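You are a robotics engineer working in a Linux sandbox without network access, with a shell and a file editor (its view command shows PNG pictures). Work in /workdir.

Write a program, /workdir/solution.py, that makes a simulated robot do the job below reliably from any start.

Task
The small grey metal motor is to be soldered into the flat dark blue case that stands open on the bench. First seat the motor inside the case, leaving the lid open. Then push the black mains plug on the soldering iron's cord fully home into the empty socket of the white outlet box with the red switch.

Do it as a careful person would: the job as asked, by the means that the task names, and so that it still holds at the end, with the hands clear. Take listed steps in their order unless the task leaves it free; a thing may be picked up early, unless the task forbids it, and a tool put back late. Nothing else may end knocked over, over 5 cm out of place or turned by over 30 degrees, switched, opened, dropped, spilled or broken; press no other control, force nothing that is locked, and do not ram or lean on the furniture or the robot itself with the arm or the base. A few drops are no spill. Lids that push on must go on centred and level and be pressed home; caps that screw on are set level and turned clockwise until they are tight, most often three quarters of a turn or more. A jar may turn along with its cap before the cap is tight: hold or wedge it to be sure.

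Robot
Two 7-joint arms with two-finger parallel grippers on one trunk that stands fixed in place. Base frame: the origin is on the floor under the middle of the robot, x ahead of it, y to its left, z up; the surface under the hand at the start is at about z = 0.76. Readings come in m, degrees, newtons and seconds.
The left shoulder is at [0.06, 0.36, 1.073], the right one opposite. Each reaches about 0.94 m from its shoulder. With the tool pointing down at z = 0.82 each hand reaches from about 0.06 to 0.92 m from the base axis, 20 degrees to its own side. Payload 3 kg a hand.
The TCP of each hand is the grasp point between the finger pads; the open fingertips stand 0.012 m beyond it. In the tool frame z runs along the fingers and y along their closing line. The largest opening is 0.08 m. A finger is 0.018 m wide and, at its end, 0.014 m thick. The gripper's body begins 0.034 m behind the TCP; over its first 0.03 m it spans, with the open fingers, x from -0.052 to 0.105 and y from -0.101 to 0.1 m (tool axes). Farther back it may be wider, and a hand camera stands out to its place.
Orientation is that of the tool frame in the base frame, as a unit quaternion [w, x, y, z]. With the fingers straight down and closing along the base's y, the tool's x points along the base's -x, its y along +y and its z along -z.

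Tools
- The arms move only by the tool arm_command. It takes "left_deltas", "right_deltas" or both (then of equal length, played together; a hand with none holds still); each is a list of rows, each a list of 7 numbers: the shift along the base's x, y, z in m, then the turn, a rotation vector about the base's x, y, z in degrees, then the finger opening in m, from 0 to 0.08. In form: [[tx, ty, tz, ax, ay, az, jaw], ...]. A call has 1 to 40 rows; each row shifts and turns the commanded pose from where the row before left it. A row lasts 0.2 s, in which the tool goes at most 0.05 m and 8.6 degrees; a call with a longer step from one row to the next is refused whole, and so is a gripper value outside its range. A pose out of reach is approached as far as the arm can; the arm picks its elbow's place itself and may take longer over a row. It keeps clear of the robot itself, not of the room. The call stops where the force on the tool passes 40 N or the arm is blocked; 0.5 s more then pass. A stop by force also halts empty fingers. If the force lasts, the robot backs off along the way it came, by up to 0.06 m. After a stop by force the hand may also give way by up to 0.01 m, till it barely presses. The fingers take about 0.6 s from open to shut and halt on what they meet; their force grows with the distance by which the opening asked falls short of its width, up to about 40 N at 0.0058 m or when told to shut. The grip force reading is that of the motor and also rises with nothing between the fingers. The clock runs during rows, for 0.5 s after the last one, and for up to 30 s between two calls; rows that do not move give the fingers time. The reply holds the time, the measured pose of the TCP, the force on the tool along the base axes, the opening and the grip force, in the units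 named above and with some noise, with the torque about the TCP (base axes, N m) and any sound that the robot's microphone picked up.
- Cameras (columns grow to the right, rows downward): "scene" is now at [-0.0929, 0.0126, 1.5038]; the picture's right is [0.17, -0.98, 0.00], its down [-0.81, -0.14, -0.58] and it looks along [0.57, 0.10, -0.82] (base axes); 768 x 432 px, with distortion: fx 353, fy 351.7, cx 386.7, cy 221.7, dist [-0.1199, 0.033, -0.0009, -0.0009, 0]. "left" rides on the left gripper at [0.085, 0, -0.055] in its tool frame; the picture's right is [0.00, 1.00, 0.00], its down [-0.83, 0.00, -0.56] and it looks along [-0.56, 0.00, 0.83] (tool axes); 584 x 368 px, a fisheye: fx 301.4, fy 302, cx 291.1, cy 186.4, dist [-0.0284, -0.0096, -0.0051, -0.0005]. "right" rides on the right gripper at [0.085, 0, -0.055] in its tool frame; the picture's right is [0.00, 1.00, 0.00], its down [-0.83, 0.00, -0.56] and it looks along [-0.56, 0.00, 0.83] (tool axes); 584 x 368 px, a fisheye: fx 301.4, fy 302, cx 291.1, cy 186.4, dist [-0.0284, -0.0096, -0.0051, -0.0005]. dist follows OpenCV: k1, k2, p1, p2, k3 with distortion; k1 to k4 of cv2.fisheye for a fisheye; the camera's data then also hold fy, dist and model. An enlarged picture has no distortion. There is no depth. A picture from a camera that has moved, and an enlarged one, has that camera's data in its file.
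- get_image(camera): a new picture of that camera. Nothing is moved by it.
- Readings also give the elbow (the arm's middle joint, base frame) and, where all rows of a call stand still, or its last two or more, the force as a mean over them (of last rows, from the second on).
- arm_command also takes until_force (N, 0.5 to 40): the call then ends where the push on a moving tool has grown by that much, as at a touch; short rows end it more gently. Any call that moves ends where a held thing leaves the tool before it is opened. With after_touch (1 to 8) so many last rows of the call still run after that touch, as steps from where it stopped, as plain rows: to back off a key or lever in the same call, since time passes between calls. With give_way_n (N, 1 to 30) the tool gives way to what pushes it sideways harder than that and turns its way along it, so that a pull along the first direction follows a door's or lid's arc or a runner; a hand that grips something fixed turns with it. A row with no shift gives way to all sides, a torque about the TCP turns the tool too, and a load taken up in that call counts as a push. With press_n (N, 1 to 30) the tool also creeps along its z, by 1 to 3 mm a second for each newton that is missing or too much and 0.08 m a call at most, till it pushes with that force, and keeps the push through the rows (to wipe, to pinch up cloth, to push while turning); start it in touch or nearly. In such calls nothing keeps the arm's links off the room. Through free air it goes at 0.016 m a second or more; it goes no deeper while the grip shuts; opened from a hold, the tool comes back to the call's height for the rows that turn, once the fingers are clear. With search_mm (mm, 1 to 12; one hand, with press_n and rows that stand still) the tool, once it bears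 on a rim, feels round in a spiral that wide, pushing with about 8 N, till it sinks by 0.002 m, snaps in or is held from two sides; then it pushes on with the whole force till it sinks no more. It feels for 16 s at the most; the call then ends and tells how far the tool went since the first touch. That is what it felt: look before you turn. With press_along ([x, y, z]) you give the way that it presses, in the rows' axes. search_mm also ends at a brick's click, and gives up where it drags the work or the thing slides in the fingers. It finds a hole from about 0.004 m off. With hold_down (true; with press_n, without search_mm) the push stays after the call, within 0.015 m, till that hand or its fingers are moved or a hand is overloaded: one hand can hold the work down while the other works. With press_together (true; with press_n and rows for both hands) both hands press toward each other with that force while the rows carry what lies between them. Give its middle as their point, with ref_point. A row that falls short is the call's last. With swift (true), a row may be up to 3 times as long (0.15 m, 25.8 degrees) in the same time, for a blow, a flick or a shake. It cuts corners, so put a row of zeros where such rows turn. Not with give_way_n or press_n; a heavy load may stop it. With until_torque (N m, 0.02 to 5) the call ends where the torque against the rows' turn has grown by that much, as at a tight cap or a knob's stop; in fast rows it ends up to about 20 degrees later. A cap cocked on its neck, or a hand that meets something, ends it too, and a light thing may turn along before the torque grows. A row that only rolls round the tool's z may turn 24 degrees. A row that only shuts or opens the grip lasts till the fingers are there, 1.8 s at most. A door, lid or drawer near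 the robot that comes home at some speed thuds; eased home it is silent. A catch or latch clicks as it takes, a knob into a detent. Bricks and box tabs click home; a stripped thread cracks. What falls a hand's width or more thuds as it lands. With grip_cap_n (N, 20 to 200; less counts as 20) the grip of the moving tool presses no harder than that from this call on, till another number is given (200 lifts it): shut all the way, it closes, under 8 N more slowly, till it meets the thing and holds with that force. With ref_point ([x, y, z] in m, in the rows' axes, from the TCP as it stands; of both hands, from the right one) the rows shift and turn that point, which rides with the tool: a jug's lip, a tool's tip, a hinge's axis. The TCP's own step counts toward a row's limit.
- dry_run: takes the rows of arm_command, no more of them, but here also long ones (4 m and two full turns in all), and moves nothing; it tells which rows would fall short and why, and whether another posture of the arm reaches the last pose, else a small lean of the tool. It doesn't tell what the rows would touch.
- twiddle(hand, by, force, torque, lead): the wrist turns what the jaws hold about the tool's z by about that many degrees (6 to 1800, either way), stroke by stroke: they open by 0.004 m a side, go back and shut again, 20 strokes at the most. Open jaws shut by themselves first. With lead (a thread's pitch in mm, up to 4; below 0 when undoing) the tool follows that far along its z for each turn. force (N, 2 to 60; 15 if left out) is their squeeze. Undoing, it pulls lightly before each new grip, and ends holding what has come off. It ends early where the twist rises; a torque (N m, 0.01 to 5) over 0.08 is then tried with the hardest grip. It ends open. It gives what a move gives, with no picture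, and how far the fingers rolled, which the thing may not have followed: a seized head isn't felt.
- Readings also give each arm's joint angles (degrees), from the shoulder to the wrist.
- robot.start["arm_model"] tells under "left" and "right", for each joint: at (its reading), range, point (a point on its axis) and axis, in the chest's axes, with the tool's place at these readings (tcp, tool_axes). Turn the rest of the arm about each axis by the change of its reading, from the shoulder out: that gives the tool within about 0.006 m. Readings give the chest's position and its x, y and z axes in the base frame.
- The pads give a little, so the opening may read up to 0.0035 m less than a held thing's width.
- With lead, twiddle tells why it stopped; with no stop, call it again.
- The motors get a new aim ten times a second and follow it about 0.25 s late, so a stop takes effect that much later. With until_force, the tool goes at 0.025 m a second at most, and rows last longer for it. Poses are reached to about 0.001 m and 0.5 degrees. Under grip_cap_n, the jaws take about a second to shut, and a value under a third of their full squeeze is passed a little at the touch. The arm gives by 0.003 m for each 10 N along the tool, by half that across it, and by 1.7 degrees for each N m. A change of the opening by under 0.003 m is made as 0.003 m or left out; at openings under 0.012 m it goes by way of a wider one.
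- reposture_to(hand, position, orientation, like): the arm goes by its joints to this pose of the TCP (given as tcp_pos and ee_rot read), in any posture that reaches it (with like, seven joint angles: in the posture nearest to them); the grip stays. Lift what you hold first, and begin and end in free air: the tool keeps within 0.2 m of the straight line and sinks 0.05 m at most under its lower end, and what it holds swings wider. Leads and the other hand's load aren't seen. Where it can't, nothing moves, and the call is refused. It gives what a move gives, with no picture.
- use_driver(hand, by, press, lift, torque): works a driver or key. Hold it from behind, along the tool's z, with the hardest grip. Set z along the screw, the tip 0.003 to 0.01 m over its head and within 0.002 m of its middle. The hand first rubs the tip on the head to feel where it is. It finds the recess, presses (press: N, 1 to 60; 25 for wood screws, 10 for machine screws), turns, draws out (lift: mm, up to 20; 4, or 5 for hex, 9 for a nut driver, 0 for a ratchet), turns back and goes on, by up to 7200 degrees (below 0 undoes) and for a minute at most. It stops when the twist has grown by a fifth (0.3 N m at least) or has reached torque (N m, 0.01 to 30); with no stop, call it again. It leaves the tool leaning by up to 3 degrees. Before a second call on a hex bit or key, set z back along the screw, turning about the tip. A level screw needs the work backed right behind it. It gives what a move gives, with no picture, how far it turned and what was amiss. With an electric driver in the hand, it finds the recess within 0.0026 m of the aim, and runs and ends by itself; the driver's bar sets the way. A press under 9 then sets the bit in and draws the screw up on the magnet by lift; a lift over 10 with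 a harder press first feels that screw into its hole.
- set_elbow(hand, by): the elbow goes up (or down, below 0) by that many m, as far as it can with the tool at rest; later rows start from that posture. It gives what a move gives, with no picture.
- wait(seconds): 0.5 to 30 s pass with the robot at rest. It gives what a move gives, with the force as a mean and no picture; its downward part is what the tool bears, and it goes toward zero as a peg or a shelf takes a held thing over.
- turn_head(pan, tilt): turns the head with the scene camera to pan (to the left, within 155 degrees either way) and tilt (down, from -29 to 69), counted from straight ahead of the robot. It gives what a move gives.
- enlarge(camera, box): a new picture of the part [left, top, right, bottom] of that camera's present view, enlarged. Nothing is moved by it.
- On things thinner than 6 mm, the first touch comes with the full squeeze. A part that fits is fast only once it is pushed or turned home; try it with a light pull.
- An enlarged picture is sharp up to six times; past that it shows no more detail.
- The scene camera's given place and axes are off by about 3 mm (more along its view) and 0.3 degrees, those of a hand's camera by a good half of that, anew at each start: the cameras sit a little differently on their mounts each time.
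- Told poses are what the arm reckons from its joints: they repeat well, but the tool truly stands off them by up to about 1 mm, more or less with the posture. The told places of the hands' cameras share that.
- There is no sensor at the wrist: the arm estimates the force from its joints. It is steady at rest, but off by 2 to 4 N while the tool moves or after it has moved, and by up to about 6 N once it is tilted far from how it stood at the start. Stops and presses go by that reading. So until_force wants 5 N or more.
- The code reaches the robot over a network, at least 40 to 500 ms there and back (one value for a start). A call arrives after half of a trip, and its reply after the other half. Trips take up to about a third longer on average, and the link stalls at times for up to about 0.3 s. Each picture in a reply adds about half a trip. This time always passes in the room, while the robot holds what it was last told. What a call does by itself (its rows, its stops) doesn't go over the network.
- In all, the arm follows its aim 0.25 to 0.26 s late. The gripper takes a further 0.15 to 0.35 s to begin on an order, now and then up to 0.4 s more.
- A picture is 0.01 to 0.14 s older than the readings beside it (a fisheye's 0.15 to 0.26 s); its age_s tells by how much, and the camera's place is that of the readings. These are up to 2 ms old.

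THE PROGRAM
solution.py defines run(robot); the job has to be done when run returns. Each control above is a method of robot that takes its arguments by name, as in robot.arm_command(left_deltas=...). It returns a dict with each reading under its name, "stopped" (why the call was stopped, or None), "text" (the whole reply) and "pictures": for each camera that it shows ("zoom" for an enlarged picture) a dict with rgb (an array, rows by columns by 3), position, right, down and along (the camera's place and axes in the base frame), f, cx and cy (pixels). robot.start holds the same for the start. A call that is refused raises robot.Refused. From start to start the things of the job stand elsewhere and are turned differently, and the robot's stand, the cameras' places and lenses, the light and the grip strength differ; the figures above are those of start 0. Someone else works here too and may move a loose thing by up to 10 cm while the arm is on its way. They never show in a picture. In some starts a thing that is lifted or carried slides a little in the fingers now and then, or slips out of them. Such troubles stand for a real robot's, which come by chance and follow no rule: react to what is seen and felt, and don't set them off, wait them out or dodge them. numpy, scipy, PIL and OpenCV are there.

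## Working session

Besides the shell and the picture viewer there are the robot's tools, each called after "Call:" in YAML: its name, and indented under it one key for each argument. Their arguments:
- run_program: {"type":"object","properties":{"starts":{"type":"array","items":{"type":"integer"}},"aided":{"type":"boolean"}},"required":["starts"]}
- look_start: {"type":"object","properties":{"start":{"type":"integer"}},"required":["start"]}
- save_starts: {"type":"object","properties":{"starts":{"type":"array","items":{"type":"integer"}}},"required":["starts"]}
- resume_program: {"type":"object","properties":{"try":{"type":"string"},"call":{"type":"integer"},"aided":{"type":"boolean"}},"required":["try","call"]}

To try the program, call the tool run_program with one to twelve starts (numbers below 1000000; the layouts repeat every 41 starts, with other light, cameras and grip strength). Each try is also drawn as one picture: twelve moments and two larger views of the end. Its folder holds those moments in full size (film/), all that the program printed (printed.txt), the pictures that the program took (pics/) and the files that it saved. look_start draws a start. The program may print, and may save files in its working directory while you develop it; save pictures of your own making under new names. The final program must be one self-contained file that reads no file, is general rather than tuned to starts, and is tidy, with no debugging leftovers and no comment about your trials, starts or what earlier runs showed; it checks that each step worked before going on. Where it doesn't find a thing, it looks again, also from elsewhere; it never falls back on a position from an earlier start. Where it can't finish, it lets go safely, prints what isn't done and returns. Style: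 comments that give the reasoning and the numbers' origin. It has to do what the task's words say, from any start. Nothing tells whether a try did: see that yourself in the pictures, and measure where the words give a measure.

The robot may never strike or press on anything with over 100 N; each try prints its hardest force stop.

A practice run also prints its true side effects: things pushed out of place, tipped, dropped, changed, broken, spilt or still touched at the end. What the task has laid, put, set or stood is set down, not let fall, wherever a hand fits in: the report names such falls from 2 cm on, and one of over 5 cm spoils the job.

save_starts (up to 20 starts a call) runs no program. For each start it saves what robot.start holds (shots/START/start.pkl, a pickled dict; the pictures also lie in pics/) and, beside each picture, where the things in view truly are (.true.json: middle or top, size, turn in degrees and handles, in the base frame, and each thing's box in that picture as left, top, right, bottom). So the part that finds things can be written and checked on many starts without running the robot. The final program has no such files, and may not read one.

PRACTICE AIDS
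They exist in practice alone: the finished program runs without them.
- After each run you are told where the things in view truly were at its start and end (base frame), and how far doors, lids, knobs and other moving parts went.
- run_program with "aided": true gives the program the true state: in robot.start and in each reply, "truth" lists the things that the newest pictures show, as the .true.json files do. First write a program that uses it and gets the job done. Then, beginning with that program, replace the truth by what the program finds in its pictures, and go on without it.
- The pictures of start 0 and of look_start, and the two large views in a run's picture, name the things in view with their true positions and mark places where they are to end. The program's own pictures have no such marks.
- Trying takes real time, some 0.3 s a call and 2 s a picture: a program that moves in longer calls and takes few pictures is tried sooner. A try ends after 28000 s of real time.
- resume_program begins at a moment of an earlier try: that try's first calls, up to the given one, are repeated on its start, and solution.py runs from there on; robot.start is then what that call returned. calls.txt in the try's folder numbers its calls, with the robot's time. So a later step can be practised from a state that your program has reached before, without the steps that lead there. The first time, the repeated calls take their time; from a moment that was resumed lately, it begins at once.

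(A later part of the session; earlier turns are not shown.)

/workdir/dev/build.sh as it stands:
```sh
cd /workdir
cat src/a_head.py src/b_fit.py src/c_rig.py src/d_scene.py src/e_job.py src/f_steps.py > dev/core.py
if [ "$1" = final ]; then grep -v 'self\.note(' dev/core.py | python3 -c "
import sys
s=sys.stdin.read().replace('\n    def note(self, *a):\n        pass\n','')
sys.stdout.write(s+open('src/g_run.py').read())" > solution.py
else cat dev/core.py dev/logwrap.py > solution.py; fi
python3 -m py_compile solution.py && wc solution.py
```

Call:
run_program:
  starts: [4,9,21,26]
  aided: true

```text
start 4: the program ran to its end; ended at 153 s after 98 calls; force stops 0; side effects: none; picture: runs/059_start4/film.png
truly, at the start (base frame, m): small motor middle [0.727, 0.226, 0.77], turned 87.0 degrees; flat bit case middle [0.669, -0.038, 0.768], turned -46.0 degrees; soldering iron plug middle [0.714, 0.081, 0.781], turned -106.0 degrees; socket middle [0.885, 0.04, 0.79], turned -90.0 degrees; blue bottle cap middle [0.75, -0.295, 0.871], turned -90.0 degrees; soldering iron cord middle [0.599, 0.287, 0.764]; large screwdriver middle [0.71, 0.335, 0.771], turned -15.0 degrees; bit case lid middle [0.639, -0.007, 0.816], turned to 95.0 degrees (shut 0.0, open 95.0); white solvent dish middle [0.59, -0.29, 0.777], turned -90.0 degrees; steel parts dish middle [0.67, -0.18, 0.77], turned -90.0 degrees; alcohol bottle middle [0.75, -0.295, 0.818], turned -90.0 degrees; nipper handle middle [0.715, 0.34, 0.778], turned to 29.8 degrees (shut 0.0, open 30.0); small screwdriver middle [0.733, 0.292, 0.767], turned -18.0 degrees; wire nippers middle [0.708, 0.387, 0.767], turned 5.0 degrees; spliced stiff wire middle [0.772, -0.194, 0.763],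 turned -82.0 degrees; red test probe middle [0.77, 0.368, 0.77], turned -137.0 degrees
truly, at the end (base frame, m): small motor middle [0.67, -0.041, 0.774], turned 134.0 degrees; flat bit case middle [0.67, -0.039, 0.768], turned -46.0 degrees; soldering iron plug middle [0.714, 0.081, 0.781], turned -106.0 degrees; socket middle [0.885, 0.04, 0.79], turned -90.0 degrees; blue bottle cap middle [0.75, -0.295, 0.871], turned -90.0 degrees; bit case lid middle [0.64, -0.008, 0.816], turned to 94.9 degrees (shut 0.0, open 95.0); soldering iron cord middle [0.599, 0.287, 0.764]; steel parts dish middle [0.67, -0.18, 0.77], turned -90.0 degrees; large screwdriver middle [0.71, 0.335, 0.771], turned -15.0 degrees; white solvent dish middle [0.59, -0.29, 0.777], turned -90.0 degrees; alcohol bottle middle [0.75, -0.295, 0.818], turned -90.0 degrees; nipper handle middle [0.716, 0.34, 0.778], turned to 29.8 degrees (shut 0.0, open 30.0); small screwdriver middle [0.733, 0.292, 0.767], turned -18.0 degrees; spliced stiff wire middle [0.772, -0.194, 0.763], turned -82.0 degrees; wire nippers middle [0.708, 0.387, 0.767], turned 5.0 degrees; red test probe middle [0.77, 0.368, 0.77], turned -138.0 degrees
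truly, parts that move: bit case lid turns from 0 (shut) to 95 (open) degrees: 95 at the start, 94.9 to 95 on the way, 94.9 at the end; nipper handle turns from 0 (shut) to 30 (open) degrees: 29.8 at the start, 29.8 to 29.8 on the way, 29.8 at the end; iron temperature wheel turns from -125 (shut) to 125 (open) degrees: 25 at the start, 25 to 25 on the way, 25 at the end; bench outlet switch turns from -12 (shut) to 12 (open) degrees: -12 at the start, -12 to -12 on the way, -12 at the end; tweezer leaf turns from 0 (shut) to 3 (open) degrees: 3.2 at the start, 3.2 to 3.2 on the way, 3.2 at the end; cells drawer slides from 0 (shut) to 105 (open) mm: 0 at the start, 0 to 0 on the way, 0 at the end; capacitors drawer slides from 0 (shut) to 105 (open) mm: 0 at the start, 0 to 0 on the way, 0 at the end
released off-centre
motor done

start 9: the program ran to its end; ended at 181 s after 133 calls; force stops 0; side effects: none; picture: runs/059_start9/film.png
truly, at the start (base frame, m): small motor middle [0.292, 0.055, 0.77], turned -71.0 degrees; flat bit case middle [0.71, 0.073, 0.768], turned 12.0 degrees; soldering iron plug middle [0.66, -0.068, 0.781], turned -89.0 degrees; socket middle [0.885, 0.04, 0.79], turned -90.0 degrees; blue bottle cap middle [0.75, -0.295, 0.871], turned -90.0 degrees; steel parts dish middle [0.67, -0.18, 0.77], turned -90.0 degrees; soldering iron cord middle [0.566, 0.253, 0.765]; alcohol bottle middle [0.75, -0.295, 0.818], turned -90.0 degrees; white solvent dish middle [0.59, -0.29, 0.777], turned -90.0 degrees; large screwdriver middle [0.71, 0.335, 0.771], turned -15.0 degrees; spliced stiff wire middle [0.772, -0.194, 0.763], turned -82.0 degrees; bit case lid middle [0.667, 0.063, 0.816], turned to 95.0 degrees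 (shut 0.0, open 95.0); nipper handle middle [0.715, 0.34, 0.778], turned to 29.8 degrees (shut 0.0, open 30.0); small screwdriver middle [0.733, 0.292, 0.767], turned -18.0 degrees; test lamp middle [0.84, -0.145, 0.784], turned -85.0 degrees; wire nippers middle [0.708, 0.387, 0.767], turned 5.0 degrees
truly, at the end (base frame, m): small motor middle [0.714, 0.069, 0.774], turned 13.0 degrees; flat bit case middle [0.71, 0.073, 0.768], turned 13.0 degrees; soldering iron plug middle [0.66, -0.068, 0.781], turned -89.0 degrees; socket middle [0.885, 0.04, 0.79], turned -90.0 degrees; blue bottle cap middle [0.75, -0.295, 0.871], turned -90.0 degrees; soldering iron cord middle [0.566, 0.253, 0.765]; steel parts dish middle [0.67, -0.18, 0.77], turned -90.0 degrees; large screwdriver middle [0.71, 0.335, 0.771], turned -15.0 degrees; white solvent dish middle [0.59, -0.29, 0.777], turned -90.0 degrees; bit case lid middle [0.667, 0.063, 0.816], turned to 95.0 degrees (shut 0.0, open 95.0); alcohol bottle middle [0.75, -0.295, 0.818], turned -90.0 degrees; nipper handle middle [0.715, 0.34, 0.778], turned to 29.8 degrees (shut 0.0, open 30.0); small screwdriver middle [0.733, 0.292, 0.767], turned -18.0 degrees; spliced stiff wire middle [0.772, -0.194, 0.763], turned -82.0 degrees; wire nippers middle [0.708, 0.387, 0.767], turned 5.0 degrees; red test probe middle [0.77, 0.368, 0.77], turned -137.0 degrees
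truly, parts that move: bit case lid turns from 0 (shut) to 95 (open) degrees: 95 at the start, 94.9 to 95 on the way, 95 at the end; nipper handle turns from 0 (shut) to 30 (open) degrees: 29.8 at the start, 29.8 to 29.8 on the way, 29.8 at the end; tweezer leaf turns from 0 (shut) to 3 (open) degrees: 3.2 at the start, 3.2 to 3.2 on the way, 3.2 at the end; iron temperature wheel turns from -125 (shut) to 125 (open) degrees: 25 at the start, 25 to 25 on the way, 25 at the end; bench outlet switch turns from -12 (shut) to 12 (open) degrees: -12 at the start, -12 to -12 on the way, -12 at the end; stand solder reel turns from -720 (shut) to 720 (open) degrees: 0 at the start, 0 to 0 on the way, 0 at the end
released off-centre
rake
motor done

start 21: the program ran to its end; ended at 186 s after 127 calls; force stops 0; side effects: none; picture: runs/059_start21/film.png
truly, at the start (base frame, m): small motor middle [0.698, 0.089, 0.771], turned 115.0 degrees; flat bit case middle [0.694, -0.017, 0.768], turned -146.0 degrees; soldering iron plug middle [0.654, 0.091, 0.781], turned -17.0 degrees; socket middle [0.885, 0.04, 0.79], turned -90.0 degrees; blue bottle cap middle [0.75, -0.295, 0.871], turned -90.0 degrees; soldering iron cord middle [0.595, 0.283, 0.764]; large screwdriver middle [0.71, 0.335, 0.771], turned -15.0 degrees; white solvent dish middle [0.59, -0.29, 0.777], turned -90.0 degrees; alcohol bottle middle [0.75, -0.295, 0.818], turned -90.0 degrees; steel parts dish middle [0.67, -0.18, 0.77], turned -90.0 degrees; nipper handle middle [0.715, 0.34, 0.778], turned to 29.8 degrees (shut 0.0, open 30.0); small screwdriver middle [0.733, 0.292, 0.767], turned -18.0 degrees; wire nippers middle [0.708, 0.387, 0.767], turned 5.0 degrees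; spliced stiff wire middle [0.772, -0.194, 0.763], turned -82.0 degrees; bit case lid middle [0.73, 0.008, 0.816], turned to 95.0 degrees (shut 0.0, open 95.0); test lamp middle [0.84, -0.145, 0.784], turned -85.0 degrees
truly, at the end (base frame, m): small motor middle [0.693, -0.027, 0.774], turned -60.0 degrees; flat bit case middle [0.692, -0.018, 0.768], turned -146.0 degrees; soldering iron plug middle [0.654, 0.091, 0.781], turned -17.0 degrees; socket middle [0.885, 0.04, 0.79], turned -90.0 degrees; blue bottle cap middle [0.75, -0.295, 0.871], turned -90.0 degrees; soldering iron cord middle [0.595, 0.283, 0.764]; steel parts dish middle [0.67, -0.18, 0.77], turned -90.0 degrees; large screwdriver middle [0.71, 0.335, 0.771], turned -15.0 degrees; white solvent dish middle [0.59, -0.29, 0.777], turned -90.0 degrees; nipper handle middle [0.715, 0.34, 0.778], turned to 29.8 degrees (shut 0.0, open 30.0); alcohol bottle middle [0.75, -0.295, 0.818], turned -90.0 degrees; small screwdriver middle [0.733, 0.292, 0.767], turned -18.0 degrees; bit case lid middle [0.729, 0.006, 0.816], turned to 95.0 degrees (shut 0.0, open 95.0); wire nippers middle [0.708, 0.387, 0.767], turned 5.0 degrees; spliced stiff wire middle [0.772, -0.194, 0.763], turned -82.0 degrees; red test probe middle [0.77, 0.368, 0.77], turned -137.0 degrees
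truly, parts that move: nipper handle turns from 0 (shut) to 30 (open) degrees: 29.8 at the start, 29.8 to 29.8 on the way, 29.8 at the end; bit case lid turns from 0 (shut) to 95 (open) degrees: 95 at the start, 94.9 to 95 on the way, 95 at the end; tweezer leaf turns from 0 (shut) to 3 (open) degrees: 3.2 at the start, 3.2 to 3.2 on the way, 3.2 at the end; iron temperature wheel turns from -125 (shut) to 125 (open) degrees: 25 at the start, 25 to 25 on the way, 25 at the end; bench outlet switch turns from -12 (shut) to 12 (open) degrees: -12 at the start, -12 to -12 on the way, -12 at the end
released off-centre
rake
motor done

start 26: the program ran to its end; ended at 173 s after 98 calls; force stops 0; side effects: none; picture: runs/059_start26/film.png
truly, at the start (base frame, m): small motor middle [0.314, -0.013, 0.77], turned -84.0 degrees; flat bit case middle [0.6, -0.029, 0.768], turned 16.0 degrees; soldering iron plug middle [0.577, 0.163, 0.781], turned -119.0 degrees; socket middle [0.885, 0.04, 0.79], turned -90.0 degrees; blue bottle cap middle [0.75, -0.295, 0.871], turned -90.0 degrees; soldering iron cord middle [0.568, 0.303, 0.765]; large screwdriver middle [0.71, 0.335, 0.771], turned -15.0 degrees; nipper handle middle [0.715, 0.34, 0.778], turned to 29.8 degrees (shut 0.0, open 30.0); small screwdriver middle [0.733, 0.292, 0.767], turned -18.0 degrees; wire nippers middle [0.708, 0.387, 0.767], turned 5.0 degrees; bit case lid middle [0.558, -0.041, 0.816], turned to 95.0 degrees (shut 0.0, open 95.0); alcohol bottle middle [0.75, -0.295, 0.818], turned -90.0 degrees; white solvent dish middle [0.59, -0.29, 0.777], turned -90.0 degrees; steel parts dish middle [0.67, -0.18, 0.77], turned -90.0 degrees; red test probe middle [0.77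, 0.368, 0.77], turned -137.0 degrees; old toothbrush middle [0.793, 0.354, 0.767], turned -37.0 degrees
truly, at the end (base frame, m): small motor middle [0.599, -0.028, 0.774], turned -164.0 degrees; flat bit case middle [0.6, -0.029, 0.768], turned 15.0 degrees; soldering iron plug middle [0.577, 0.163, 0.781], turned -119.0 degrees; socket middle [0.885, 0.04, 0.79], turned -90.0 degrees; blue bottle cap middle [0.75, -0.295, 0.871], turned -90.0 degrees; bit case lid middle [0.557, -0.041, 0.816], turned to 94.9 degrees (shut 0.0, open 95.0); steel parts dish middle [0.67, -0.18, 0.77], turned -90.0 degrees; soldering iron cord middle [0.568, 0.303, 0.765]; large screwdriver middle [0.71, 0.335, 0.771], turned -15.0 degrees; white solvent dish middle [0.59, -0.29, 0.777], turned -90.0 degrees; nipper handle middle [0.715, 0.34, 0.778], turned to 29.8 degrees (shut 0.0, open 30.0); alcohol bottle middle [0.75, -0.295, 0.818], turned -90.0 degrees; small screwdriver middle [0.733, 0.292, 0.767], turned -18.0 degrees; wire nippers middle [0.708, 0.387, 0.767], turned 5.0 degrees; spliced stiff wire middle [0.772, -0.194, 0.763], turned -82.0 degrees; red test probe middle [0.77, 0.368, 0.77], turned -137.0 degrees
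truly, parts that move: nipper handle turns from 0 (shut) to 30 (open) degrees: 29.8 at the start, 29.8 to 29.8 on the way, 29.8 at the end; bit case lid turns from 0 (shut) to 95 (open) degrees: 95 at the start, 94.9 to 95 on the way, 94.9 at the end; iron temperature wheel turns from -125 (shut) to 125 (open) degrees: 25 at the start, 25 to 25 on the way, 25 at the end; bench outlet switch turns from -12 (shut) to 12 (open) degrees: -12 at the start, -12 to -12 on the way, -12 at the end
released off-centre
motor done
```

```bash
cd /workdir && bash dev/build.sh final && awk 'length>120{print FILENAME": "FNR": "length}' solution.py; grep -nE 'truth|pickle|\.note\(|open\(|TODO|debug|start [0-9]|trial|earlier run' solution.py; python3 -m pyflakes solution.py 2>&1 | head; cp solution.py dev/final_060.py; diff dev/final_053.py solution.py | grep -c '^[<>]'
```

```text
  1884  12527 101226 solution.py
python3.13: No module named pyflakes
84
```

Call:
run_program:
  starts: [124,125,127,128,130,131,132,133,185,362]

```text
start 124: the program ran to its end; ended at 319 s after 190 calls; force stops 0; side effects: none; picture: runs/060_start124/film.png
truly, at the start (base frame, m): small motor middle [0.337, 0.071, 0.77], turned 11.0 degrees; flat bit case middle [0.607, 0.088, 0.768], turned -162.0 degrees; soldering iron plug middle [0.696, 0.156, 0.781], turned -80.0 degrees; socket middle [0.885, 0.04, 0.79], turned -90.0 degrees; blue bottle cap middle [0.75, -0.295, 0.871], turned -90.0 degrees; steel parts dish middle [0.67, -0.18, 0.77], turned -90.0 degrees; soldering iron cord middle [0.593, 0.296, 0.764]; large screwdriver middle [0.71, 0.335, 0.771], turned -15.0 degrees; white solvent dish middle [0.59, -0.29, 0.777], turned -90.0 degrees; bit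 case lid middle [0.649, 0.102, 0.816], turned to 95.0 degrees (shut 0.0, open 95.0); alcohol bottle middle [0.75, -0.295, 0.818], turned -90.0 degrees; spliced stiff wire middle [0.772, -0.194, 0.763], turned -82.0 degrees; nipper handle middle [0.715, 0.34, 0.778], turned to 29.8 degrees (shut 0.0, open 30.0); wire nippers middle [0.708, 0.387, 0.767], turned 5.0 degrees; test lamp middle [0.84, -0.145, 0.784], turned -85.0 degrees; small screwdriver middle [0.733, 0.292, 0.767], turned -18.0 degrees
truly, at the end (base frame, m): small motor middle [0.601, 0.086, 0.775], turned -162.0 degrees; flat bit case middle [0.607, 0.088, 0.768], turned -162.0 degrees; soldering iron plug middle [0.885, 0.04, 0.804], turned -90.0 degrees; socket middle [0.885, 0.04, 0.79], turned -90.0 degrees; blue bottle cap middle [0.75, -0.295, 0.871], turned -90.0 degrees; bit case lid middle [0.649, 0.102, 0.816], turned to 95.0 degrees (shut 0.0, open 95.0); soldering iron cord middle [0.658, 0.272, 0.767]; steel parts dish middle [0.67, -0.18, 0.77], turned -90.0 degrees; large screwdriver middle [0.71, 0.335, 0.771], turned -15.0 degrees; white solvent dish middle [0.59, -0.29, 0.777], turned -90.0 degrees; nipper handle middle [0.716, 0.34, 0.778], turned to 29.8 degrees (shut 0.0, open 30.0); alcohol bottle middle [0.75, -0.295, 0.818], turned -90.0 degrees; small screwdriver middle [0.733, 0.292, 0.767], turned -18.0 degrees; wire nippers middle [0.708, 0.387, 0.767], turned 5.0 degrees; spliced stiff wire middle [0.772, -0.194, 0.763], turned -82.0 degrees; red test probe middle [0.77, 0.368, 0.77], turned -138.0 degrees
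truly, parts that move: bit case lid turns from 0 (shut) to 95 (open) degrees: 95 at the start, 95 to 95 on the way, 95 at the end; nipper handle turns from 0 (shut) to 30 (open) degrees: 29.8 at the start, 29.8 to 29.8 on the way, 29.8 at the end; iron temperature wheel turns from -125 (shut) to 125 (open) degrees: 25 at the start, 25 to 25 on the way, 25 at the end; tweezer leaf turns from 0 (shut) to 3 (open) degrees: 3.2 at the start, 3.2 to 3.2 on the way, 3.2 at the end; bench outlet switch turns from -12 (shut) to 12 (open) degrees: -12 at the start, -12 to -12 on the way, -12 at the end; stand solder reel turns from -720 (shut) to 720 (open) degrees: 0 at the start, 0 to 0 on the way, 0 at the end; salvage drawer slides from 0 (shut) to 105 (open) mm: 0 at the start, 0 to 0 on the way, 0 at the end; cells drawer slides from 0 (shut) to 105 (open) mm: 0 at the start, 0 to 0 on the way, 0 at the end
Setback: the motor isn't where it was
Done.

start 125: the program ran to its end; ended at 165 s after 112 calls; force stops 0; side effects: none; picture: runs/060_start125/film.png
truly, at the start (base frame, m): small motor middle [0.378, 0.122, 0.77], turned -92.0 degrees; flat bit case middle [0.601, -0.035, 0.768], turned -5.0 degrees; soldering iron plug middle [0.752, 0.159, 0.781], turned 14.0 degrees; socket middle [0.885, 0.04, 0.79], turned -90.0 degrees; soldering iron cord middle [0.612, 0.29, 0.765]; large screwdriver middle [0.71, 0.335, 0.771], turned -15.0 degrees; bit case lid middle [0.557, -0.031, 0.816], turned to 95.0 degrees (shut 0.0, open 95.0); nipper handle middle [0.715, 0.34, 0.778], turned to 29.8 degrees (shut 0.0, open 30.0); wire nippers middle [0.708, 0.387, 0.767], turned 5.0 degrees; blue bottle cap middle [0.75, -0.295, 0.871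], turned -90.0 degrees; small screwdriver middle [0.733, 0.292, 0.767], turned -18.0 degrees; white solvent dish middle [0.59, -0.29, 0.777], turned -90.0 degrees; steel parts dish middle [0.67, -0.18, 0.77], turned -90.0 degrees; black meter lead middle [0.673, 0.531, 0.763]; red test probe middle [0.77, 0.368, 0.77], turned -137.0 degrees; black test probe middle [0.759, 0.439, 0.766], turned 10.0 degrees
truly, at the end (base frame, m): small motor middle [0.603, -0.033, 0.775], turned 174.0 degrees; flat bit case middle [0.601, -0.035, 0.768], turned -5.0 degrees; soldering iron plug middle [0.885, 0.04, 0.804], turned -90.0 degrees; socket middle [0.885, 0.04, 0.79], turned -90.0 degrees; blue bottle cap middle [0.75, -0.295, 0.871], turned -90.0 degrees; bit case lid middle [0.557, -0.031, 0.816], turned to 95.0 degrees (shut 0.0, open 95.0); soldering iron cord middle [0.62, 0.271, 0.769]; steel parts dish middle [0.67, -0.18, 0.77], turned -90.0 degrees; large screwdriver middle [0.71, 0.335, 0.771], turned -15.0 degrees; white solvent dish middle [0.59, -0.29, 0.777], turned -90.0 degrees; nipper handle middle [0.715, 0.34, 0.778], turned to 29.8 degrees (shut 0.0, open 30.0); alcohol bottle middle [0.75, -0.295, 0.818], turned -90.0 degrees; small screwdriver middle [0.733, 0.292, 0.767], turned -18.0 degrees; wire nippers middle [0.708, 0.387, 0.767], turned 5.0 degrees; spliced stiff wire middle [0.772, -0.194, 0.763], turned -82.0 degrees; red test probe middle [0.77, 0.368, 0.77], turned -137.0 degrees
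truly, parts that move: bit case lid turns from 0 (shut) to 95 (open) degrees: 95 at the start, 95 to 95 on the way, 95 at the end; nipper handle turns from 0 (shut) to 30 (open) degrees: 29.8 at the start, 29.8 to 29.8 on the way, 29.8 at the end; tweezer leaf turns from 0 (shut) to 3 (open) degrees: 3.2 at the start, 3.2 to 3.2 on the way, 3.2 at the end; iron temperature wheel turns from -125 (shut) to 125 (open) degrees: 25 at the start, 25 to 25 on the way, 25 at the end; bench outlet switch turns from -12 (shut) to 12 (open) degrees: -12 at the start, -12 to -12 on the way, -12 at the end; salvage drawer slides from 0 (shut) to 105 (open) mm: 0 at the start, 0 to 0 on the way, 0 at the end; cells drawer slides from 0 (shut) to 105 (open) mm: 0 at the start, 0 to 0 on the way, 0 at the end; resistors drawer slides from 0 (shut) to 105 (open) mm: 0 at the start, 0 to 0 on the way, 0 at the end
Done.

start 127: the program ran to its end; ended at 190 s after 150 calls; force stops 0; side effects: none; picture: runs/060_start127/film.png
truly, at the start (base frame, m): small motor middle [0.727, 0.226, 0.77], turned 87.0 degrees; flat bit case middle [0.669, -0.038, 0.768], turned -46.0 degrees; soldering iron plug middle [0.714, 0.081, 0.781], turned -106.0 degrees; socket middle [0.885, 0.04, 0.79], turned -90.0 degrees; blue bottle cap middle [0.75, -0.295, 0.871], turned -90.0 degrees; white solvent dish middle [0.59, -0.29, 0.777], turned -90.0 degrees; steel parts dish middle [0.67, -0.18, 0.77], turned -90.0 degrees; alcohol bottle middle [0.75, -0.295, 0.818], turned -90.0 degrees; bit case lid middle [0.639, -0.007, 0.816], turned to 95.0 degrees (shut 0.0, open 95.0); soldering iron cord middle [0.599, 0.287, 0.764]; spliced stiff wire middle [0.772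, -0.194, 0.763], turned -82.0 degrees; large screwdriver middle [0.71, 0.335, 0.771], turned -15.0 degrees; nipper handle middle [0.715, 0.34, 0.778], turned to 29.8 degrees (shut 0.0, open 30.0); test lamp middle [0.84, -0.145, 0.784], turned -85.0 degrees; wire nippers middle [0.708, 0.387, 0.767], turned 5.0 degrees; small screwdriver middle [0.733, 0.292, 0.767], turned -18.0 degrees
truly, at the end (base frame, m): small motor middle [0.666, -0.039, 0.775], turned 134.0 degrees; flat bit case middle [0.669, -0.038, 0.768], turned -46.0 degrees; soldering iron plug middle [0.885, 0.04, 0.804], turned -90.0 degrees; socket middle [0.885, 0.04, 0.79], turned -90.0 degrees; blue bottle cap middle [0.75, -0.295, 0.871], turned -90.0 degrees; bit case lid middle [0.639, -0.007, 0.816], turned to 95.0 degrees (shut 0.0, open 95.0); soldering iron cord middle [0.656, 0.275, 0.767]; steel parts dish middle [0.67, -0.18, 0.77], turned -90.0 degrees; large screwdriver middle [0.71, 0.335, 0.771], turned -15.0 degrees; white solvent dish middle [0.59, -0.29, 0.777], turned -90.0 degrees; nipper handle middle [0.716, 0.34, 0.778], turned to 29.8 degrees (shut 0.0, open 30.0); alcohol bottle middle [0.75, -0.295, 0.818], turned -90.0 degrees; small screwdriver middle [0.733, 0.292, 0.767], turned -18.0 degrees; wire nippers middle [0.708, 0.387, 0.767], turned 5.0 degrees; spliced stiff wire middle [0.772, -0.194, 0.763], turned -82.0 degrees; red test probe middle [0.77, 0.368, 0.77], turned -138.0 degrees
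truly, parts that move: bit case lid turns from 0 (shut) to 95 (open) degrees: 95 at the start, 95 to 95 on the way, 95 at the end; nipper handle turns from 0 (shut) to 30 (open) degrees: 29.8 at the start, 29.8 to 29.8 on the way, 29.8 at the end; tweezer leaf turns from 0 (shut) to 3 (open) degrees: 3.2 at the start, 3.2 to 3.2 on the way, 3.2 at the end; bench outlet switch turns from -12 (shut) to 12 (open) degrees: -12 at the start, -12 to -12 on the way, -12 at the end; stand solder reel turns from -720 (shut) to 720 (open) degrees: 0 at the start, 0 to 0 on the way, 0 at the end; salvage drawer slides from 0 (shut) to 105 (open) mm: 0 at the start, 0 to 0 on the way, 0 at the end; cells drawer slides from 0 (shut) to 105 (open) mm: 0 at the start, 0 to 0 on the way, 0 at the end; resistors drawer slides from 0 (shut) to 105 (open) mm: 0 at the start, 0 to 0 on the way, 0 at the end
Done.

start 128: the program ran to its end; ended at 187 s after 135 calls; force stops 0; side effects: none; picture: runs/060_start128/film.png
truly, at the start (base frame, m): small motor middle [0.563, 0.2, 0.771], turned -81.0 degrees; flat bit case middle [0.598, 0.115, 0.768], turned 99.0 degrees; soldering iron plug middle [0.705, -0.01, 0.781], turned 1.0 degrees; socket middle [0.885, 0.04, 0.79], turned -90.0 degrees; blue bottle cap middle [0.75, -0.295, 0.871], turned -90.0 degrees; large screwdriver middle [0.71, 0.335, 0.771], turned -15.0 degrees; white solvent dish middle [0.59, -0.29, 0.777], turned -90.0 degrees; nipper handle middle [0.715, 0.34, 0.778], turned to 29.8 degrees (shut 0.0, open 30.0); steel parts dish middle [0.67, -0.18, 0.77], turned -90.0 degrees; wire nippers middle [0.708, 0.387, 0.767], turned 5.0 degrees; soldering iron cord middle [0.596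, 0.257, 0.765]; alcohol bottle middle [0.75, -0.295, 0.818], turned -90.0 degrees; small screwdriver middle [0.733, 0.292, 0.767], turned -18.0 degrees; red meter plug middle [0.781, 0.492, 0.793], turned -87.0 degrees; black test probe middle [0.759, 0.439, 0.766], turned 10.0 degrees; black meter lead middle [0.673, 0.531, 0.763]
truly, at the end (base frame, m): small motor middle [0.601, 0.113, 0.775], turned -81.0 degrees; flat bit case middle [0.598, 0.115, 0.768], turned 99.0 degrees; soldering iron plug middle [0.885, 0.04, 0.804], turned -90.0 degrees; socket middle [0.885, 0.04, 0.79], turned -90.0 degrees; blue bottle cap middle [0.75, -0.295, 0.871], turned -90.0 degrees; soldering iron cord middle [0.623, 0.274, 0.768]; steel parts dish middle [0.67, -0.18, 0.77], turned -90.0 degrees; bit case lid middle [0.605, 0.071, 0.816], turned to 95.0 degrees (shut 0.0, open 95.0); large screwdriver middle [0.71, 0.335, 0.771], turned -15.0 degrees; white solvent dish middle [0.59, -0.29, 0.777], turned -90.0 degrees; alcohol bottle middle [0.75, -0.295, 0.818], turned -90.0 degrees; nipper handle middle [0.716, 0.34, 0.778], turned to 29.8 degrees (shut 0.0, open 30.0); small screwdriver middle [0.733, 0.292, 0.767], turned -18.0 degrees; spliced stiff wire middle [0.772, -0.194, 0.763], turned -82.0 degrees; wire nippers middle [0.708, 0.387, 0.767], turned 5.0 degrees; red test probe middle [0.77, 0.368, 0.77], turned -138.0 degrees
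truly, parts that move: nipper handle turns from 0 (shut) to 30 (open) degrees: 29.8 at the start, 29.8 to 29.8 on the way, 29.8 at the end; tweezer leaf turns from 0 (shut) to 3 (open) degrees: 3.2 at the start, 3.2 to 3.2 on the way, 3.2 at the end; iron temperature wheel turns from -125 (shut) to 125 (open) degrees: 25 at the start, 25 to 25 on the way, 25 at the end; bit case lid turns from 0 (shut) to 95 (open) degrees: 95 at the start, 95 to 95 on the way, 95 at the end; bench outlet switch turns from -12 (shut) to 12 (open) degrees: -12 at the start, -12 to -12 on the way, -12 at the end; stand solder reel turns from -720 (shut) to 720 (open) degrees: 0 at the start, 0 to 0 on the way, 0 at the end; cells drawer slides from 0 (shut) to 105 (open) mm: 0 at the start, 0 to 0 on the way, 0 at the end; salvage drawer slides from 0 (shut) to 105 (open) mm: 0 at the start, 0 to 0 on the way, 0 at the end
Done.

start 130: the program ran to its end; ended at 266 s after 198 calls; force stops 0; side effects: none; picture: runs/060_start130/film.png
truly, at the start (base frame, m): small motor middle [0.604, 0.238, 0.77], turned 55.0 degrees; flat bit case middle [0.545, 0.111, 0.768], turned 116.0 degrees; soldering iron plug middle [0.549, -0.003, 0.781], turned 171.0 degrees; socket middle [0.885, 0.04, 0.79], turned -90.0 degrees; bit case lid middle [0.564, 0.071, 0.816], turned to 95.0 degrees (shut 0.0, open 95.0); large screwdriver middle [0.71, 0.335, 0.771], turned -15.0 degrees; soldering iron cord middle [0.575, 0.278, 0.765]; blue bottle cap middle [0.75, -0.295, 0.871], turned -90.0 degrees; steel parts dish middle [0.67, -0.18, 0.77], turned -90.0 degrees; white solvent dish middle [0.59, -0.29, 0.777], turned -90.0 degrees; wire nippers middle [0.708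, 0.387, 0.767], turned 5.0 degrees; nipper handle middle [0.715, 0.34, 0.778], turned to 29.8 degrees (shut 0.0, open 30.0); black meter lead middle [0.673, 0.531, 0.763]; iron temperature wheel middle [0.624, 0.596, 0.778], turned to 25.0 degrees (shut -125.0, open 125.0); alcohol bottle middle [0.75, -0.295, 0.818], turned -90.0 degrees; small screwdriver middle [0.733, 0.292, 0.767], turned -18.0 degrees
truly, at the end (base frame, m): small motor middle [0.538, 0.129, 0.775], turned -155.0 degrees; flat bit case middle [0.545, 0.111, 0.768], turned 116.0 degrees; soldering iron plug middle [0.885, 0.04, 0.804], turned -90.0 degrees; socket middle [0.885, 0.04, 0.79], turned -90.0 degrees; blue bottle cap middle [0.75, -0.295, 0.871], turned -90.0 degrees; soldering iron cord middle [0.622, 0.288, 0.768]; steel parts dish middle [0.67, -0.18, 0.77], turned -90.0 degrees; large screwdriver middle [0.71, 0.335, 0.771], turned -15.0 degrees; bit case lid middle [0.564, 0.071, 0.816], turned to 95.0 degrees (shut 0.0, open 95.0); white solvent dish middle [0.59, -0.29, 0.777], turned -90.0 degrees; nipper handle middle [0.716, 0.34, 0.778], turned to 29.8 degrees (shut 0.0, open 30.0); alcohol bottle middle [0.75, -0.295, 0.818], turned -90.0 degrees; small screwdriver middle [0.733, 0.292, 0.767], turned -18.0 degrees; spliced stiff wire middle [0.772, -0.194, 0.763], turned -82.0 degrees; wire nippers middle [0.708, 0.387, 0.767], turned 5.0 degrees; red test probe middle [0.77, 0.368, 0.77], turned -138.0 degrees
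truly, parts that move: bit case lid turns from 0 (shut) to 95 (open) degrees: 95 at the start, 95 to 95 on the way, 95 at the end; nipper handle turns from 0 (shut) to 30 (open) degrees: 29.8 at the start, 29.8 to 29.8 on the way, 29.8 at the end; iron temperature wheel turns from -125 (shut) to 125 (open) degrees: 25 at the start, 25 to 25 on the way, 25 at the end; tweezer leaf turns from 0 (shut) to 3 (open) degrees: 3.2 at the start, 3.2 to 3.2 on the way, 3.2 at the end; bench outlet switch turns from -12 (shut) to 12 (open) degrees: -12 at the start, -12 to -12 on the way, -12 at the end; stand solder reel turns from -720 (shut) to 720 (open) degrees: 0 at the start, 0 to 0 on the way, 0 at the end; cells drawer slides from 0 (shut) to 105 (open) mm: 0 at the start, 0 to 0 on the way, 0 at the end; salvage drawer slides from 0 (shut) to 105 (open) mm: 0 at the start, 0 to 0 on the way, 0 at the end
Setback: stopped in row 5 (left hand): the held thing left the tool; the commanded pose is now the measured one
Done.

start 131: the program ran to its end; ended at 183 s after 113 calls; force stops 0; side effects: none; picture: runs/060_start131/film.png
truly, at the start (base frame, m): small motor middle [0.676, 0.219, 0.77], turned 176.0 degrees; flat bit case middle [0.571, 0.004, 0.768], turned 169.0 degrees; soldering iron plug middle [0.659, 0.088, 0.781], turned 145.0 degrees; socket middle [0.885, 0.09, 0.79], turned -90.0 degrees; blue bottle cap middle [0.75, -0.245, 0.871], turned -90.0 degrees; alcohol bottle middle [0.75, -0.245, 0.818], turned -90.0 degrees; bit case lid middle [0.614, -0.005, 0.816], turned to 95.0 degrees (shut 0.0, open 95.0); steel parts dish middle [0.67, -0.13, 0.77], turned -90.0 degrees; spliced stiff wire middle [0.772,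 -0.144, 0.763], turned -82.0 degrees; white solvent dish middle [0.59, -0.24, 0.777], turned -90.0 degrees; soldering iron cord middle [0.607, 0.347, 0.765]; large screwdriver middle [0.71, 0.385, 0.771], turned -15.0 degrees; test lamp middle [0.84, -0.095, 0.784], turned -85.0 degrees; nipper handle middle [0.715, 0.39, 0.778], turned to 29.8 degrees (shut 0.0, open 30.0); small screwdriver middle [0.733, 0.342, 0.767], turned -18.0 degrees; wire nippers middle [0.708, 0.437, 0.767], turned 5.0 degrees
truly, at the end (base frame, m): small motor middle [0.572, 0.001, 0.775], turned -12.0 degrees; flat bit case middle [0.571, 0.004, 0.768], turned 169.0 degrees; soldering iron plug middle [0.885, 0.09, 0.804], turned -90.0 degrees; socket middle [0.885, 0.09, 0.79], turned -90.0 degrees; blue bottle cap middle [0.75, -0.245, 0.871], turned -90.0 degrees; bit case lid middle [0.614, -0.005, 0.816], turned to 95.0 degrees (shut 0.0, open 95.0); soldering iron cord middle [0.627, 0.313, 0.772]; steel parts dish middle [0.67, -0.13, 0.77], turned -90.0 degrees; large screwdriver middle [0.71, 0.385, 0.771], turned -15.0 degrees; white solvent dish middle [0.59, -0.24, 0.777], turned -90.0 degrees; nipper handle middle [0.715, 0.39, 0.778], turned to 29.8 degrees (shut 0.0, open 30.0); alcohol bottle middle [0.75, -0.245, 0.818], turned -90.0 degrees; small screwdriver middle [0.733, 0.342, 0.767], turned -18.0 degrees; wire nippers middle [0.708, 0.437, 0.767], turned 5.0 degrees; spliced stiff wire middle [0.772, -0.144, 0.763], turned -82.0 degrees; red test probe middle [0.77, 0.419, 0.77], turned -137.0 degrees
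truly, parts that move: bit case lid turns from 0 (shut) to 95 (open) degrees: 95 at the start, 95 to 95 on the way, 95 at the end; nipper handle turns from 0 (shut) to 30 (open) degrees: 29.8 at the start, 29.8 to 29.8 on the way, 29.8 at the end; iron temperature wheel turns from -125 (shut) to 125 (open) degrees: 25 at the start, 25 to 25 on the way, 25 at the end; tweezer leaf turns from 0 (shut) to 3 (open) degrees: 3.2 at the start, 3.2 to 3.2 on the way, 3.2 at the end; bench outlet switch turns from -12 (shut) to 12 (open) degrees: -12 at the start, -12 to -12 on the way, -12 at the end; stand solder reel turns from -720 (shut) to 720 (open) degrees: 0 at the start, 0 to 0 on the way, 0 at the end; salvage drawer slides from 0 (shut) to 105 (open) mm: 0 at the start, 0 to 0 on the way, 0 at the end; sleeves drawer slides from 0 (shut) to 105 (open) mm: 0 at the start, 0 to 0 on the way, 0 at the end
Done.

start 132: the program ran to its end; ended at 1062 s after 638 calls; force stops 0; side effects: none; picture: runs/060_start132/film.png
truly, at the start (base frame, m): small motor middle [0.292, 0.055, 0.77], turned -71.0 degrees; flat bit case middle [0.71, 0.073, 0.768], turned 12.0 degrees; soldering iron plug middle [0.66, -0.068, 0.781], turned -89.0 degrees; socket middle [0.885, 0.04, 0.79], turned -90.0 degrees; blue bottle cap middle [0.75, -0.295, 0.871], turned -90.0 degrees; alcohol bottle middle [0.75, -0.295, 0.818], turned -90.0 degrees; soldering iron cord middle [0.566, 0.253, 0.765]; white solvent dish middle [0.59, -0.29, 0.777], turned -90.0 degrees; steel parts dish middle [0.67, -0.18, 0.77], turned -90.0 degrees; bit case lid middle [0.667, 0.064, 0.816], turned to 95.0 degrees (shut 0.0, open 95.0); spliced stiff wire middle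 [0.772, -0.194, 0.763], turned -82.0 degrees; large screwdriver middle [0.71, 0.335, 0.771], turned -15.0 degrees; test lamp middle [0.84, -0.145, 0.784], turned -85.0 degrees; nipper handle middle [0.715, 0.34, 0.778], turned to 29.8 degrees (shut 0.0, open 30.0); small screwdriver middle [0.733, 0.292, 0.767], turned -18.0 degrees; wire nippers middle [0.708, 0.387, 0.767], turned 5.0 degrees
truly, at the end (base frame, m): small motor middle [0.715, 0.078, 0.775], turned -169.0 degrees; flat bit case middle [0.71, 0.073, 0.768], turned 12.0 degrees; soldering iron plug middle [0.546, -0.028, 0.781], turned -40.0 degrees; socket middle [0.885, 0.04, 0.79], turned -90.0 degrees; blue bottle cap middle [0.75, -0.295, 0.871], turned -90.0 degrees; steel parts dish middle [0.67, -0.18, 0.77], turned -90.0 degrees; large screwdriver middle [0.71, 0.335, 0.771], turned -15.0 degrees; white solvent dish middle [0.59, -0.29, 0.777], turned -90.0 degrees; soldering iron cord middle [0.502, 0.239, 0.764]; bit case lid middle [0.667, 0.064, 0.816], turned to 95.0 degrees (shut 0.0, open 95.0); nipper handle middle [0.715, 0.34, 0.778], turned to 29.8 degrees (shut 0.0, open 30.0); alcohol bottle middle [0.75, -0.295, 0.818], turned -90.0 degrees; small screwdriver middle [0.733, 0.292, 0.767], turned -18.0 degrees; wire nippers middle [0.708, 0.387, 0.767], turned 5.0 degrees; spliced stiff wire middle [0.772, -0.194, 0.763], turned -82.0 degrees; red test probe middle [0.77, 0.369, 0.77], turned -137.0 degrees
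truly, parts that move: bit case lid turns from 0 (shut) to 95 (open) degrees: 95 at the start, 95 to 95 on the way, 95 at the end; nipper handle turns from 0 (shut) to 30 (open) degrees: 29.8 at the start, 29.8 to 29.8 on the way, 29.8 at the end; bench outlet switch turns from -12 (shut) to 12 (open) degrees: -12 at the start, -12 to -12 on the way, -12 at the end; stand solder reel turns from -720 (shut) to 720 (open) degrees: 0 at the start, 0 to 0 on the way, 0 at the end; tweezer leaf turns from 0 (shut) to 3 (open) degrees: 3.2 at the start, 3.2 to 3.2 on the way, 3.2 at the end; cells drawer slides from 0 (shut) to 105 (open) mm: 0 at the start, 0 to 0 on the way, 0 at the end
Setback: the motor isn't where it was
Not done, as last seen: the plug isn't home in the socket

start 133: the program ran to its end; ended at 698 s after 466 calls; force stops 0; side effects: none; picture: runs/060_start133/film.png
truly, at the start (base frame, m): small motor middle [0.591, 0.185, 0.77], turned -171.0 degrees; flat bit case middle [0.653, 0.002, 0.768], turned -83.0 degrees; soldering iron plug middle [0.608, 0.13, 0.781], turned 4.0 degrees; socket middle [0.885, 0.04, 0.79], turned -90.0 degrees; large screwdriver middle [0.71, 0.335, 0.771], turned -15.0 degrees; soldering iron cord middle [0.588, 0.283, 0.765]; nipper handle middle [0.715, 0.34, 0.778], turned to 29.8 degrees (shut 0.0, open 30.0); blue bottle cap middle [0.75, -0.295, 0.871], turned -90.0 degrees; small screwdriver middle [0.733, 0.292, 0.767], turned -18.0 degrees; wire nippers middle [0.708, 0.387, 0.767], turned 5.0 degrees; steel parts dish middle [0.67, -0.18, 0.77], turned -90.0 degrees; white solvent dish middle [0.59, -0.29, 0.777], turned -90.0 degrees; bit case lid middle [0.648, 0.045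, 0.816], turned to 95.0 degrees (shut 0.0, open 95.0); red test probe middle [0.77, 0.368, 0.77], turned -137.0 degrees; black test probe middle [0.759, 0.439, 0.766], turned 10.0 degrees; alcohol bottle middle [0.75, -0.295, 0.818], turned -90.0 degrees
truly, at the end (base frame, m): small motor middle [0.654, 0.002, 0.775], turned 98.0 degrees; flat bit case middle [0.653, 0.002, 0.768], turned -83.0 degrees; soldering iron plug middle [0.885, 0.04, 0.804], turned -90.0 degrees; socket middle [0.885, 0.04, 0.79], turned -90.0 degrees; blue bottle cap middle [0.75, -0.295, 0.871], turned -90.0 degrees; soldering iron cord middle [0.639, 0.269, 0.767]; steel parts dish middle [0.67, -0.18, 0.77], turned -90.0 degrees; large screwdriver middle [0.71, 0.335, 0.771], turned -15.0 degrees; white solvent dish middle [0.59, -0.29, 0.777], turned -90.0 degrees; nipper handle middle [0.716, 0.34, 0.778], turned to 29.8 degrees (shut 0.0, open 30.0); alcohol bottle middle [0.75, -0.295, 0.818], turned -90.0 degrees; small screwdriver middle [0.733, 0.292, 0.767], turned -18.0 degrees; bit case lid middle [0.648, 0.045, 0.816], turned to 95.0 degrees (shut 0.0, open 95.0); wire nippers middle [0.708, 0.387, 0.767], turned 5.0 degrees; spliced stiff wire middle [0.772, -0.194, 0.763], turned -82.0 degrees; red test probe middle [0.77, 0.368, 0.77], turned -138.0 degrees
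truly, parts that move: nipper handle turns from 0 (shut) to 30 (open) degrees: 29.8 at the start, 29.8 to 29.8 on the way, 29.8 at the end; bit case lid turns from 0 (shut) to 95 (open) degrees: 95 at the start, 95 to 95 on the way, 95 at the end; iron temperature wheel turns from -125 (shut) to 125 (open) degrees: 25 at the start, 25 to 25 on the way, 25 at the end; tweezer leaf turns from 0 (shut) to 3 (open) degrees: 3.2 at the start, 3.2 to 3.2 on the way, 3.2 at the end; bench outlet switch turns from -12 (shut) to 12 (open) degrees: -12 at the start, -12 to -12 on the way, -12 at the end; stand solder reel turns from -720 (shut) to 720 (open) degrees: 0 at the start, 0 to 0 on the way, 0 at the end; cells drawer slides from 0 (shut) to 105 (open) mm: 0 at the start, 0 to 0 on the way, 0 at the end; salvage drawer slides from 0 (shut) to 105 (open) mm: 0 at the start, 0 to 0 on the way, 0 at the end
Setback: stopped in row 6 (left hand): the held thing left the tool; the commanded pose is now the measured one
Setback: stopped in row 5 (left hand): the held thing left the tool; the commanded pose is now the measured one
Setback: stopped in row 10 (left hand): the held thing left the tool; the commanded pose is now the measured one
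Setback: stopped in row 6 (left hand): the held thing left the tool; the commanded pose is now the measured one
Done.

start 185: the program ran to its end; ended at 250 s after 175 calls; force stops 2, the hardest at 52 N; side effects: none; picture: runs/060_start185/film.png
truly, at the start (base frame, m): small motor middle [0.697, 0.089, 0.771], turned 115.0 degrees; flat bit case middle [0.694, -0.017, 0.768], turned -146.0 degrees; soldering iron plug middle [0.654, 0.091, 0.781], turned -17.0 degrees; socket middle [0.885, 0.04, 0.79], turned -90.0 degrees; blue bottle cap middle [0.75, -0.295, 0.871], turned -90.0 degrees; steel parts dish middle [0.67, -0.18, 0.77], turned -90.0 degrees; white solvent dish middle [0.59, -0.29, 0.777], turned -90.0 degrees; soldering iron cord middle [0.595, 0.283, 0.764]; large screwdriver middle [0.71, 0.335, 0.771], turned -15.0 degrees; bit case lid middle [0.73, 0.008, 0.816], turned to 95.0 degrees (shut 0.0, open 95.0); alcohol bottle middle [0.75, -0.295, 0.818], turned -90.0 degrees; spliced stiff wire middle [0.772, -0.194, 0.763], turned -82.0 degrees; nipper handle middle [0.715, 0.34, 0.778], turned to 29.8 degrees (shut 0.0, open 30.0); wire nippers middle [0.708, 0.387, 0.767], turned 5.0 degrees; small screwdriver middle [0.733, 0.292, 0.767], turned -18.0 degrees; test lamp middle [0.84, -0.145, 0.784], turned -85.0 degrees
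truly, at the end (base frame, m): small motor middle [0.702, -0.018, 0.774], turned -56.0 degrees; flat bit case middle [0.694, -0.017, 0.768], turned -146.0 degrees; soldering iron plug middle [0.885, 0.04, 0.804], turned -90.0 degrees; socket middle [0.885, 0.04, 0.79], turned -90.0 degrees; blue bottle cap middle [0.75, -0.295, 0.871], turned -90.0 degrees; soldering iron cord middle [0.647, 0.283, 0.766]; steel parts dish middle [0.67, -0.18, 0.77], turned -90.0 degrees; large screwdriver middle [0.71, 0.335, 0.771], turned -15.0 degrees; white solvent dish middle [0.59, -0.29, 0.777], turned -90.0 degrees; alcohol bottle middle [0.75, -0.295, 0.818], turned -90.0 degrees; nipper handle middle [0.715, 0.34, 0.778], turned to 29.8 degrees (shut 0.0, open 30.0); small screwdriver middle [0.733, 0.292, 0.767], turned -18.0 degrees; bit case lid middle [0.73, 0.008, 0.816], turned to 95.0 degrees (shut 0.0, open 95.0); spliced stiff wire middle [0.772, -0.194, 0.763], turned -82.0 degrees; wire nippers middle [0.708, 0.387, 0.767], turned 5.0 degrees; red test probe middle [0.77, 0.369, 0.77], turned -137.0 degrees
truly, parts that move: bit case lid turns from 0 (shut) to 95 (open) degrees: 95 at the start, 95 to 95 on the way, 95 at the end; nipper handle turns from 0 (shut) to 30 (open) degrees: 29.8 at the start, 29.8 to 29.8 on the way, 29.8 at the end; tweezer leaf turns from 0 (shut) to 3 (open) degrees: 3.2 at the start, 3.2 to 3.2 on the way, 3.2 at the end; iron temperature wheel turns from -125 (shut) to 125 (open) degrees: 25 at the start, 25 to 25 on the way, 25 at the end; bench outlet switch turns from -12 (shut) to 12 (open) degrees: -12 at the start, -12 to -12 on the way, -12 at the end; stand solder reel turns from -720 (shut) to 720 (open) degrees: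 0 at the start, 0 to 0 on the way, 0 at the end; salvage drawer slides from 0 (shut) to 105 (open) mm: 0 at the start, 0 to 0 on the way, 0 at the end; cells drawer slides from 0 (shut) to 105 (open) mm: 0 at the start, 0 to 0 on the way, 0 at the end
Done.

start 362: the program ran to its end; ended at 347 s after 205 calls; force stops 0; side effects: none; picture: runs/060_start362/film.png
truly, at the start (base frame, m): small motor middle [0.475, 0.347, 0.77], turned -59.0 degrees; flat bit case middle [0.751, 0.132, 0.768], turned -64.0 degrees; soldering iron plug middle [0.644, 0.173, 0.781], turned 26.0 degrees; socket middle [0.935, 0.09, 0.79], turned -90.0 degrees; blue bottle cap middle [0.8, -0.245, 0.871], turned -90.0 degrees; alcohol bottle middle [0.8, -0.245, 0.818], turned -90.0 degrees; steel parts dish middle [0.72, -0.13, 0.77], turned -90.0 degrees; white solvent dish middle [0.64, -0.24, 0.777], turned -90.0 degrees; spliced stiff wire middle [0.822, -0.144, 0.763], turned -82.0 degrees; large screwdriver middle [0.76, 0.385, 0.771], turned -15.0 degrees; soldering iron cord middle [0.677, 0.321, 0.767]; test lamp middle [0.89, -0.095, 0.784], turned -85.0 degrees; wire nippers middle [0.758, 0.437, 0.767], turned 5.0 degrees; nipper handle middle [0.766, 0.39, 0.778], turned to 29.8 degrees (shut 0.0, open 30.0); bit case lid middle [0.732, 0.171, 0.816], turned to 95.0 degrees (shut 0.0, open 95.0); bench outlet switch middle [0.936, 0.024, 0.796], turned to -12.0 degrees (shut -12.0, open 12.0)
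truly, at the end (base frame, m): small motor middle [0.804, 0.162, 0.775], turned -65.0 degrees; flat bit case middle [0.764, 0.159, 0.768], turned -76.0 degrees; soldering iron plug middle [0.935, 0.09, 0.804], turned -90.0 degrees; socket middle [0.935, 0.09, 0.79], turned -90.0 degrees; blue bottle cap middle [0.8, -0.245, 0.871], turned -90.0 degrees; bit case lid middle [0.754, 0.201, 0.816], turned to 95.0 degrees (shut 0.0, open 95.0); soldering iron cord middle [0.714, 0.32, 0.77]; steel parts dish middle [0.72, -0.13, 0.77], turned -90.0 degrees; large screwdriver middle [0.76, 0.385, 0.771], turned -15.0 degrees; white solvent dish middle [0.64, -0.24, 0.777], turned -90.0 degrees; nipper handle middle [0.766, 0.39, 0.778], turned to 29.8 degrees (shut 0.0, open 30.0); alcohol bottle middle [0.8, -0.245, 0.818], turned -90.0 degrees; small screwdriver middle [0.783, 0.342, 0.767], turned -18.0 degrees; wire nippers middle [0.758, 0.437, 0.767], turned 5.0 degrees; spliced stiff wire middle [0.822, -0.144, 0.763], turned -82.0 degrees; red test probe middle [0.82, 0.418, 0.77], turned -138.0 degrees
truly, parts that move: nipper handle turns from 0 (shut) to 30 (open) degrees: 29.8 at the start, 29.8 to 29.8 on the way, 29.8 at the end; bit case lid turns from 0 (shut) to 95 (open) degrees: 95 at the start, 95 to 95 on the way, 95 at the end; bench outlet switch turns from -12 (shut) to 12 (open) degrees: -12 at the start, -12 to -12 on the way, -12 at the end; tweezer leaf turns from 0 (shut) to 3 (open) degrees: 3.2 at the start, 3.2 to 3.2 on the way, 3.2 at the end; iron temperature wheel turns from -125 (shut) to 125 (open) degrees: 25 at the start, 25 to 25 on the way, 25 at the end; stand solder reel turns from -720 (shut) to 720 (open) degrees: 0 at the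 start, 0 to 0 on the way, 0 at the end; salvage drawer slides from 0 (shut) to 105 (open) mm: 0 at the start, 0 to 0 on the way, 0 at the end; sleeves drawer slides from 0 (shut) to 105 (open) mm: 0 at the start, 0 to 0 on the way, 0 at the end
Done.
```

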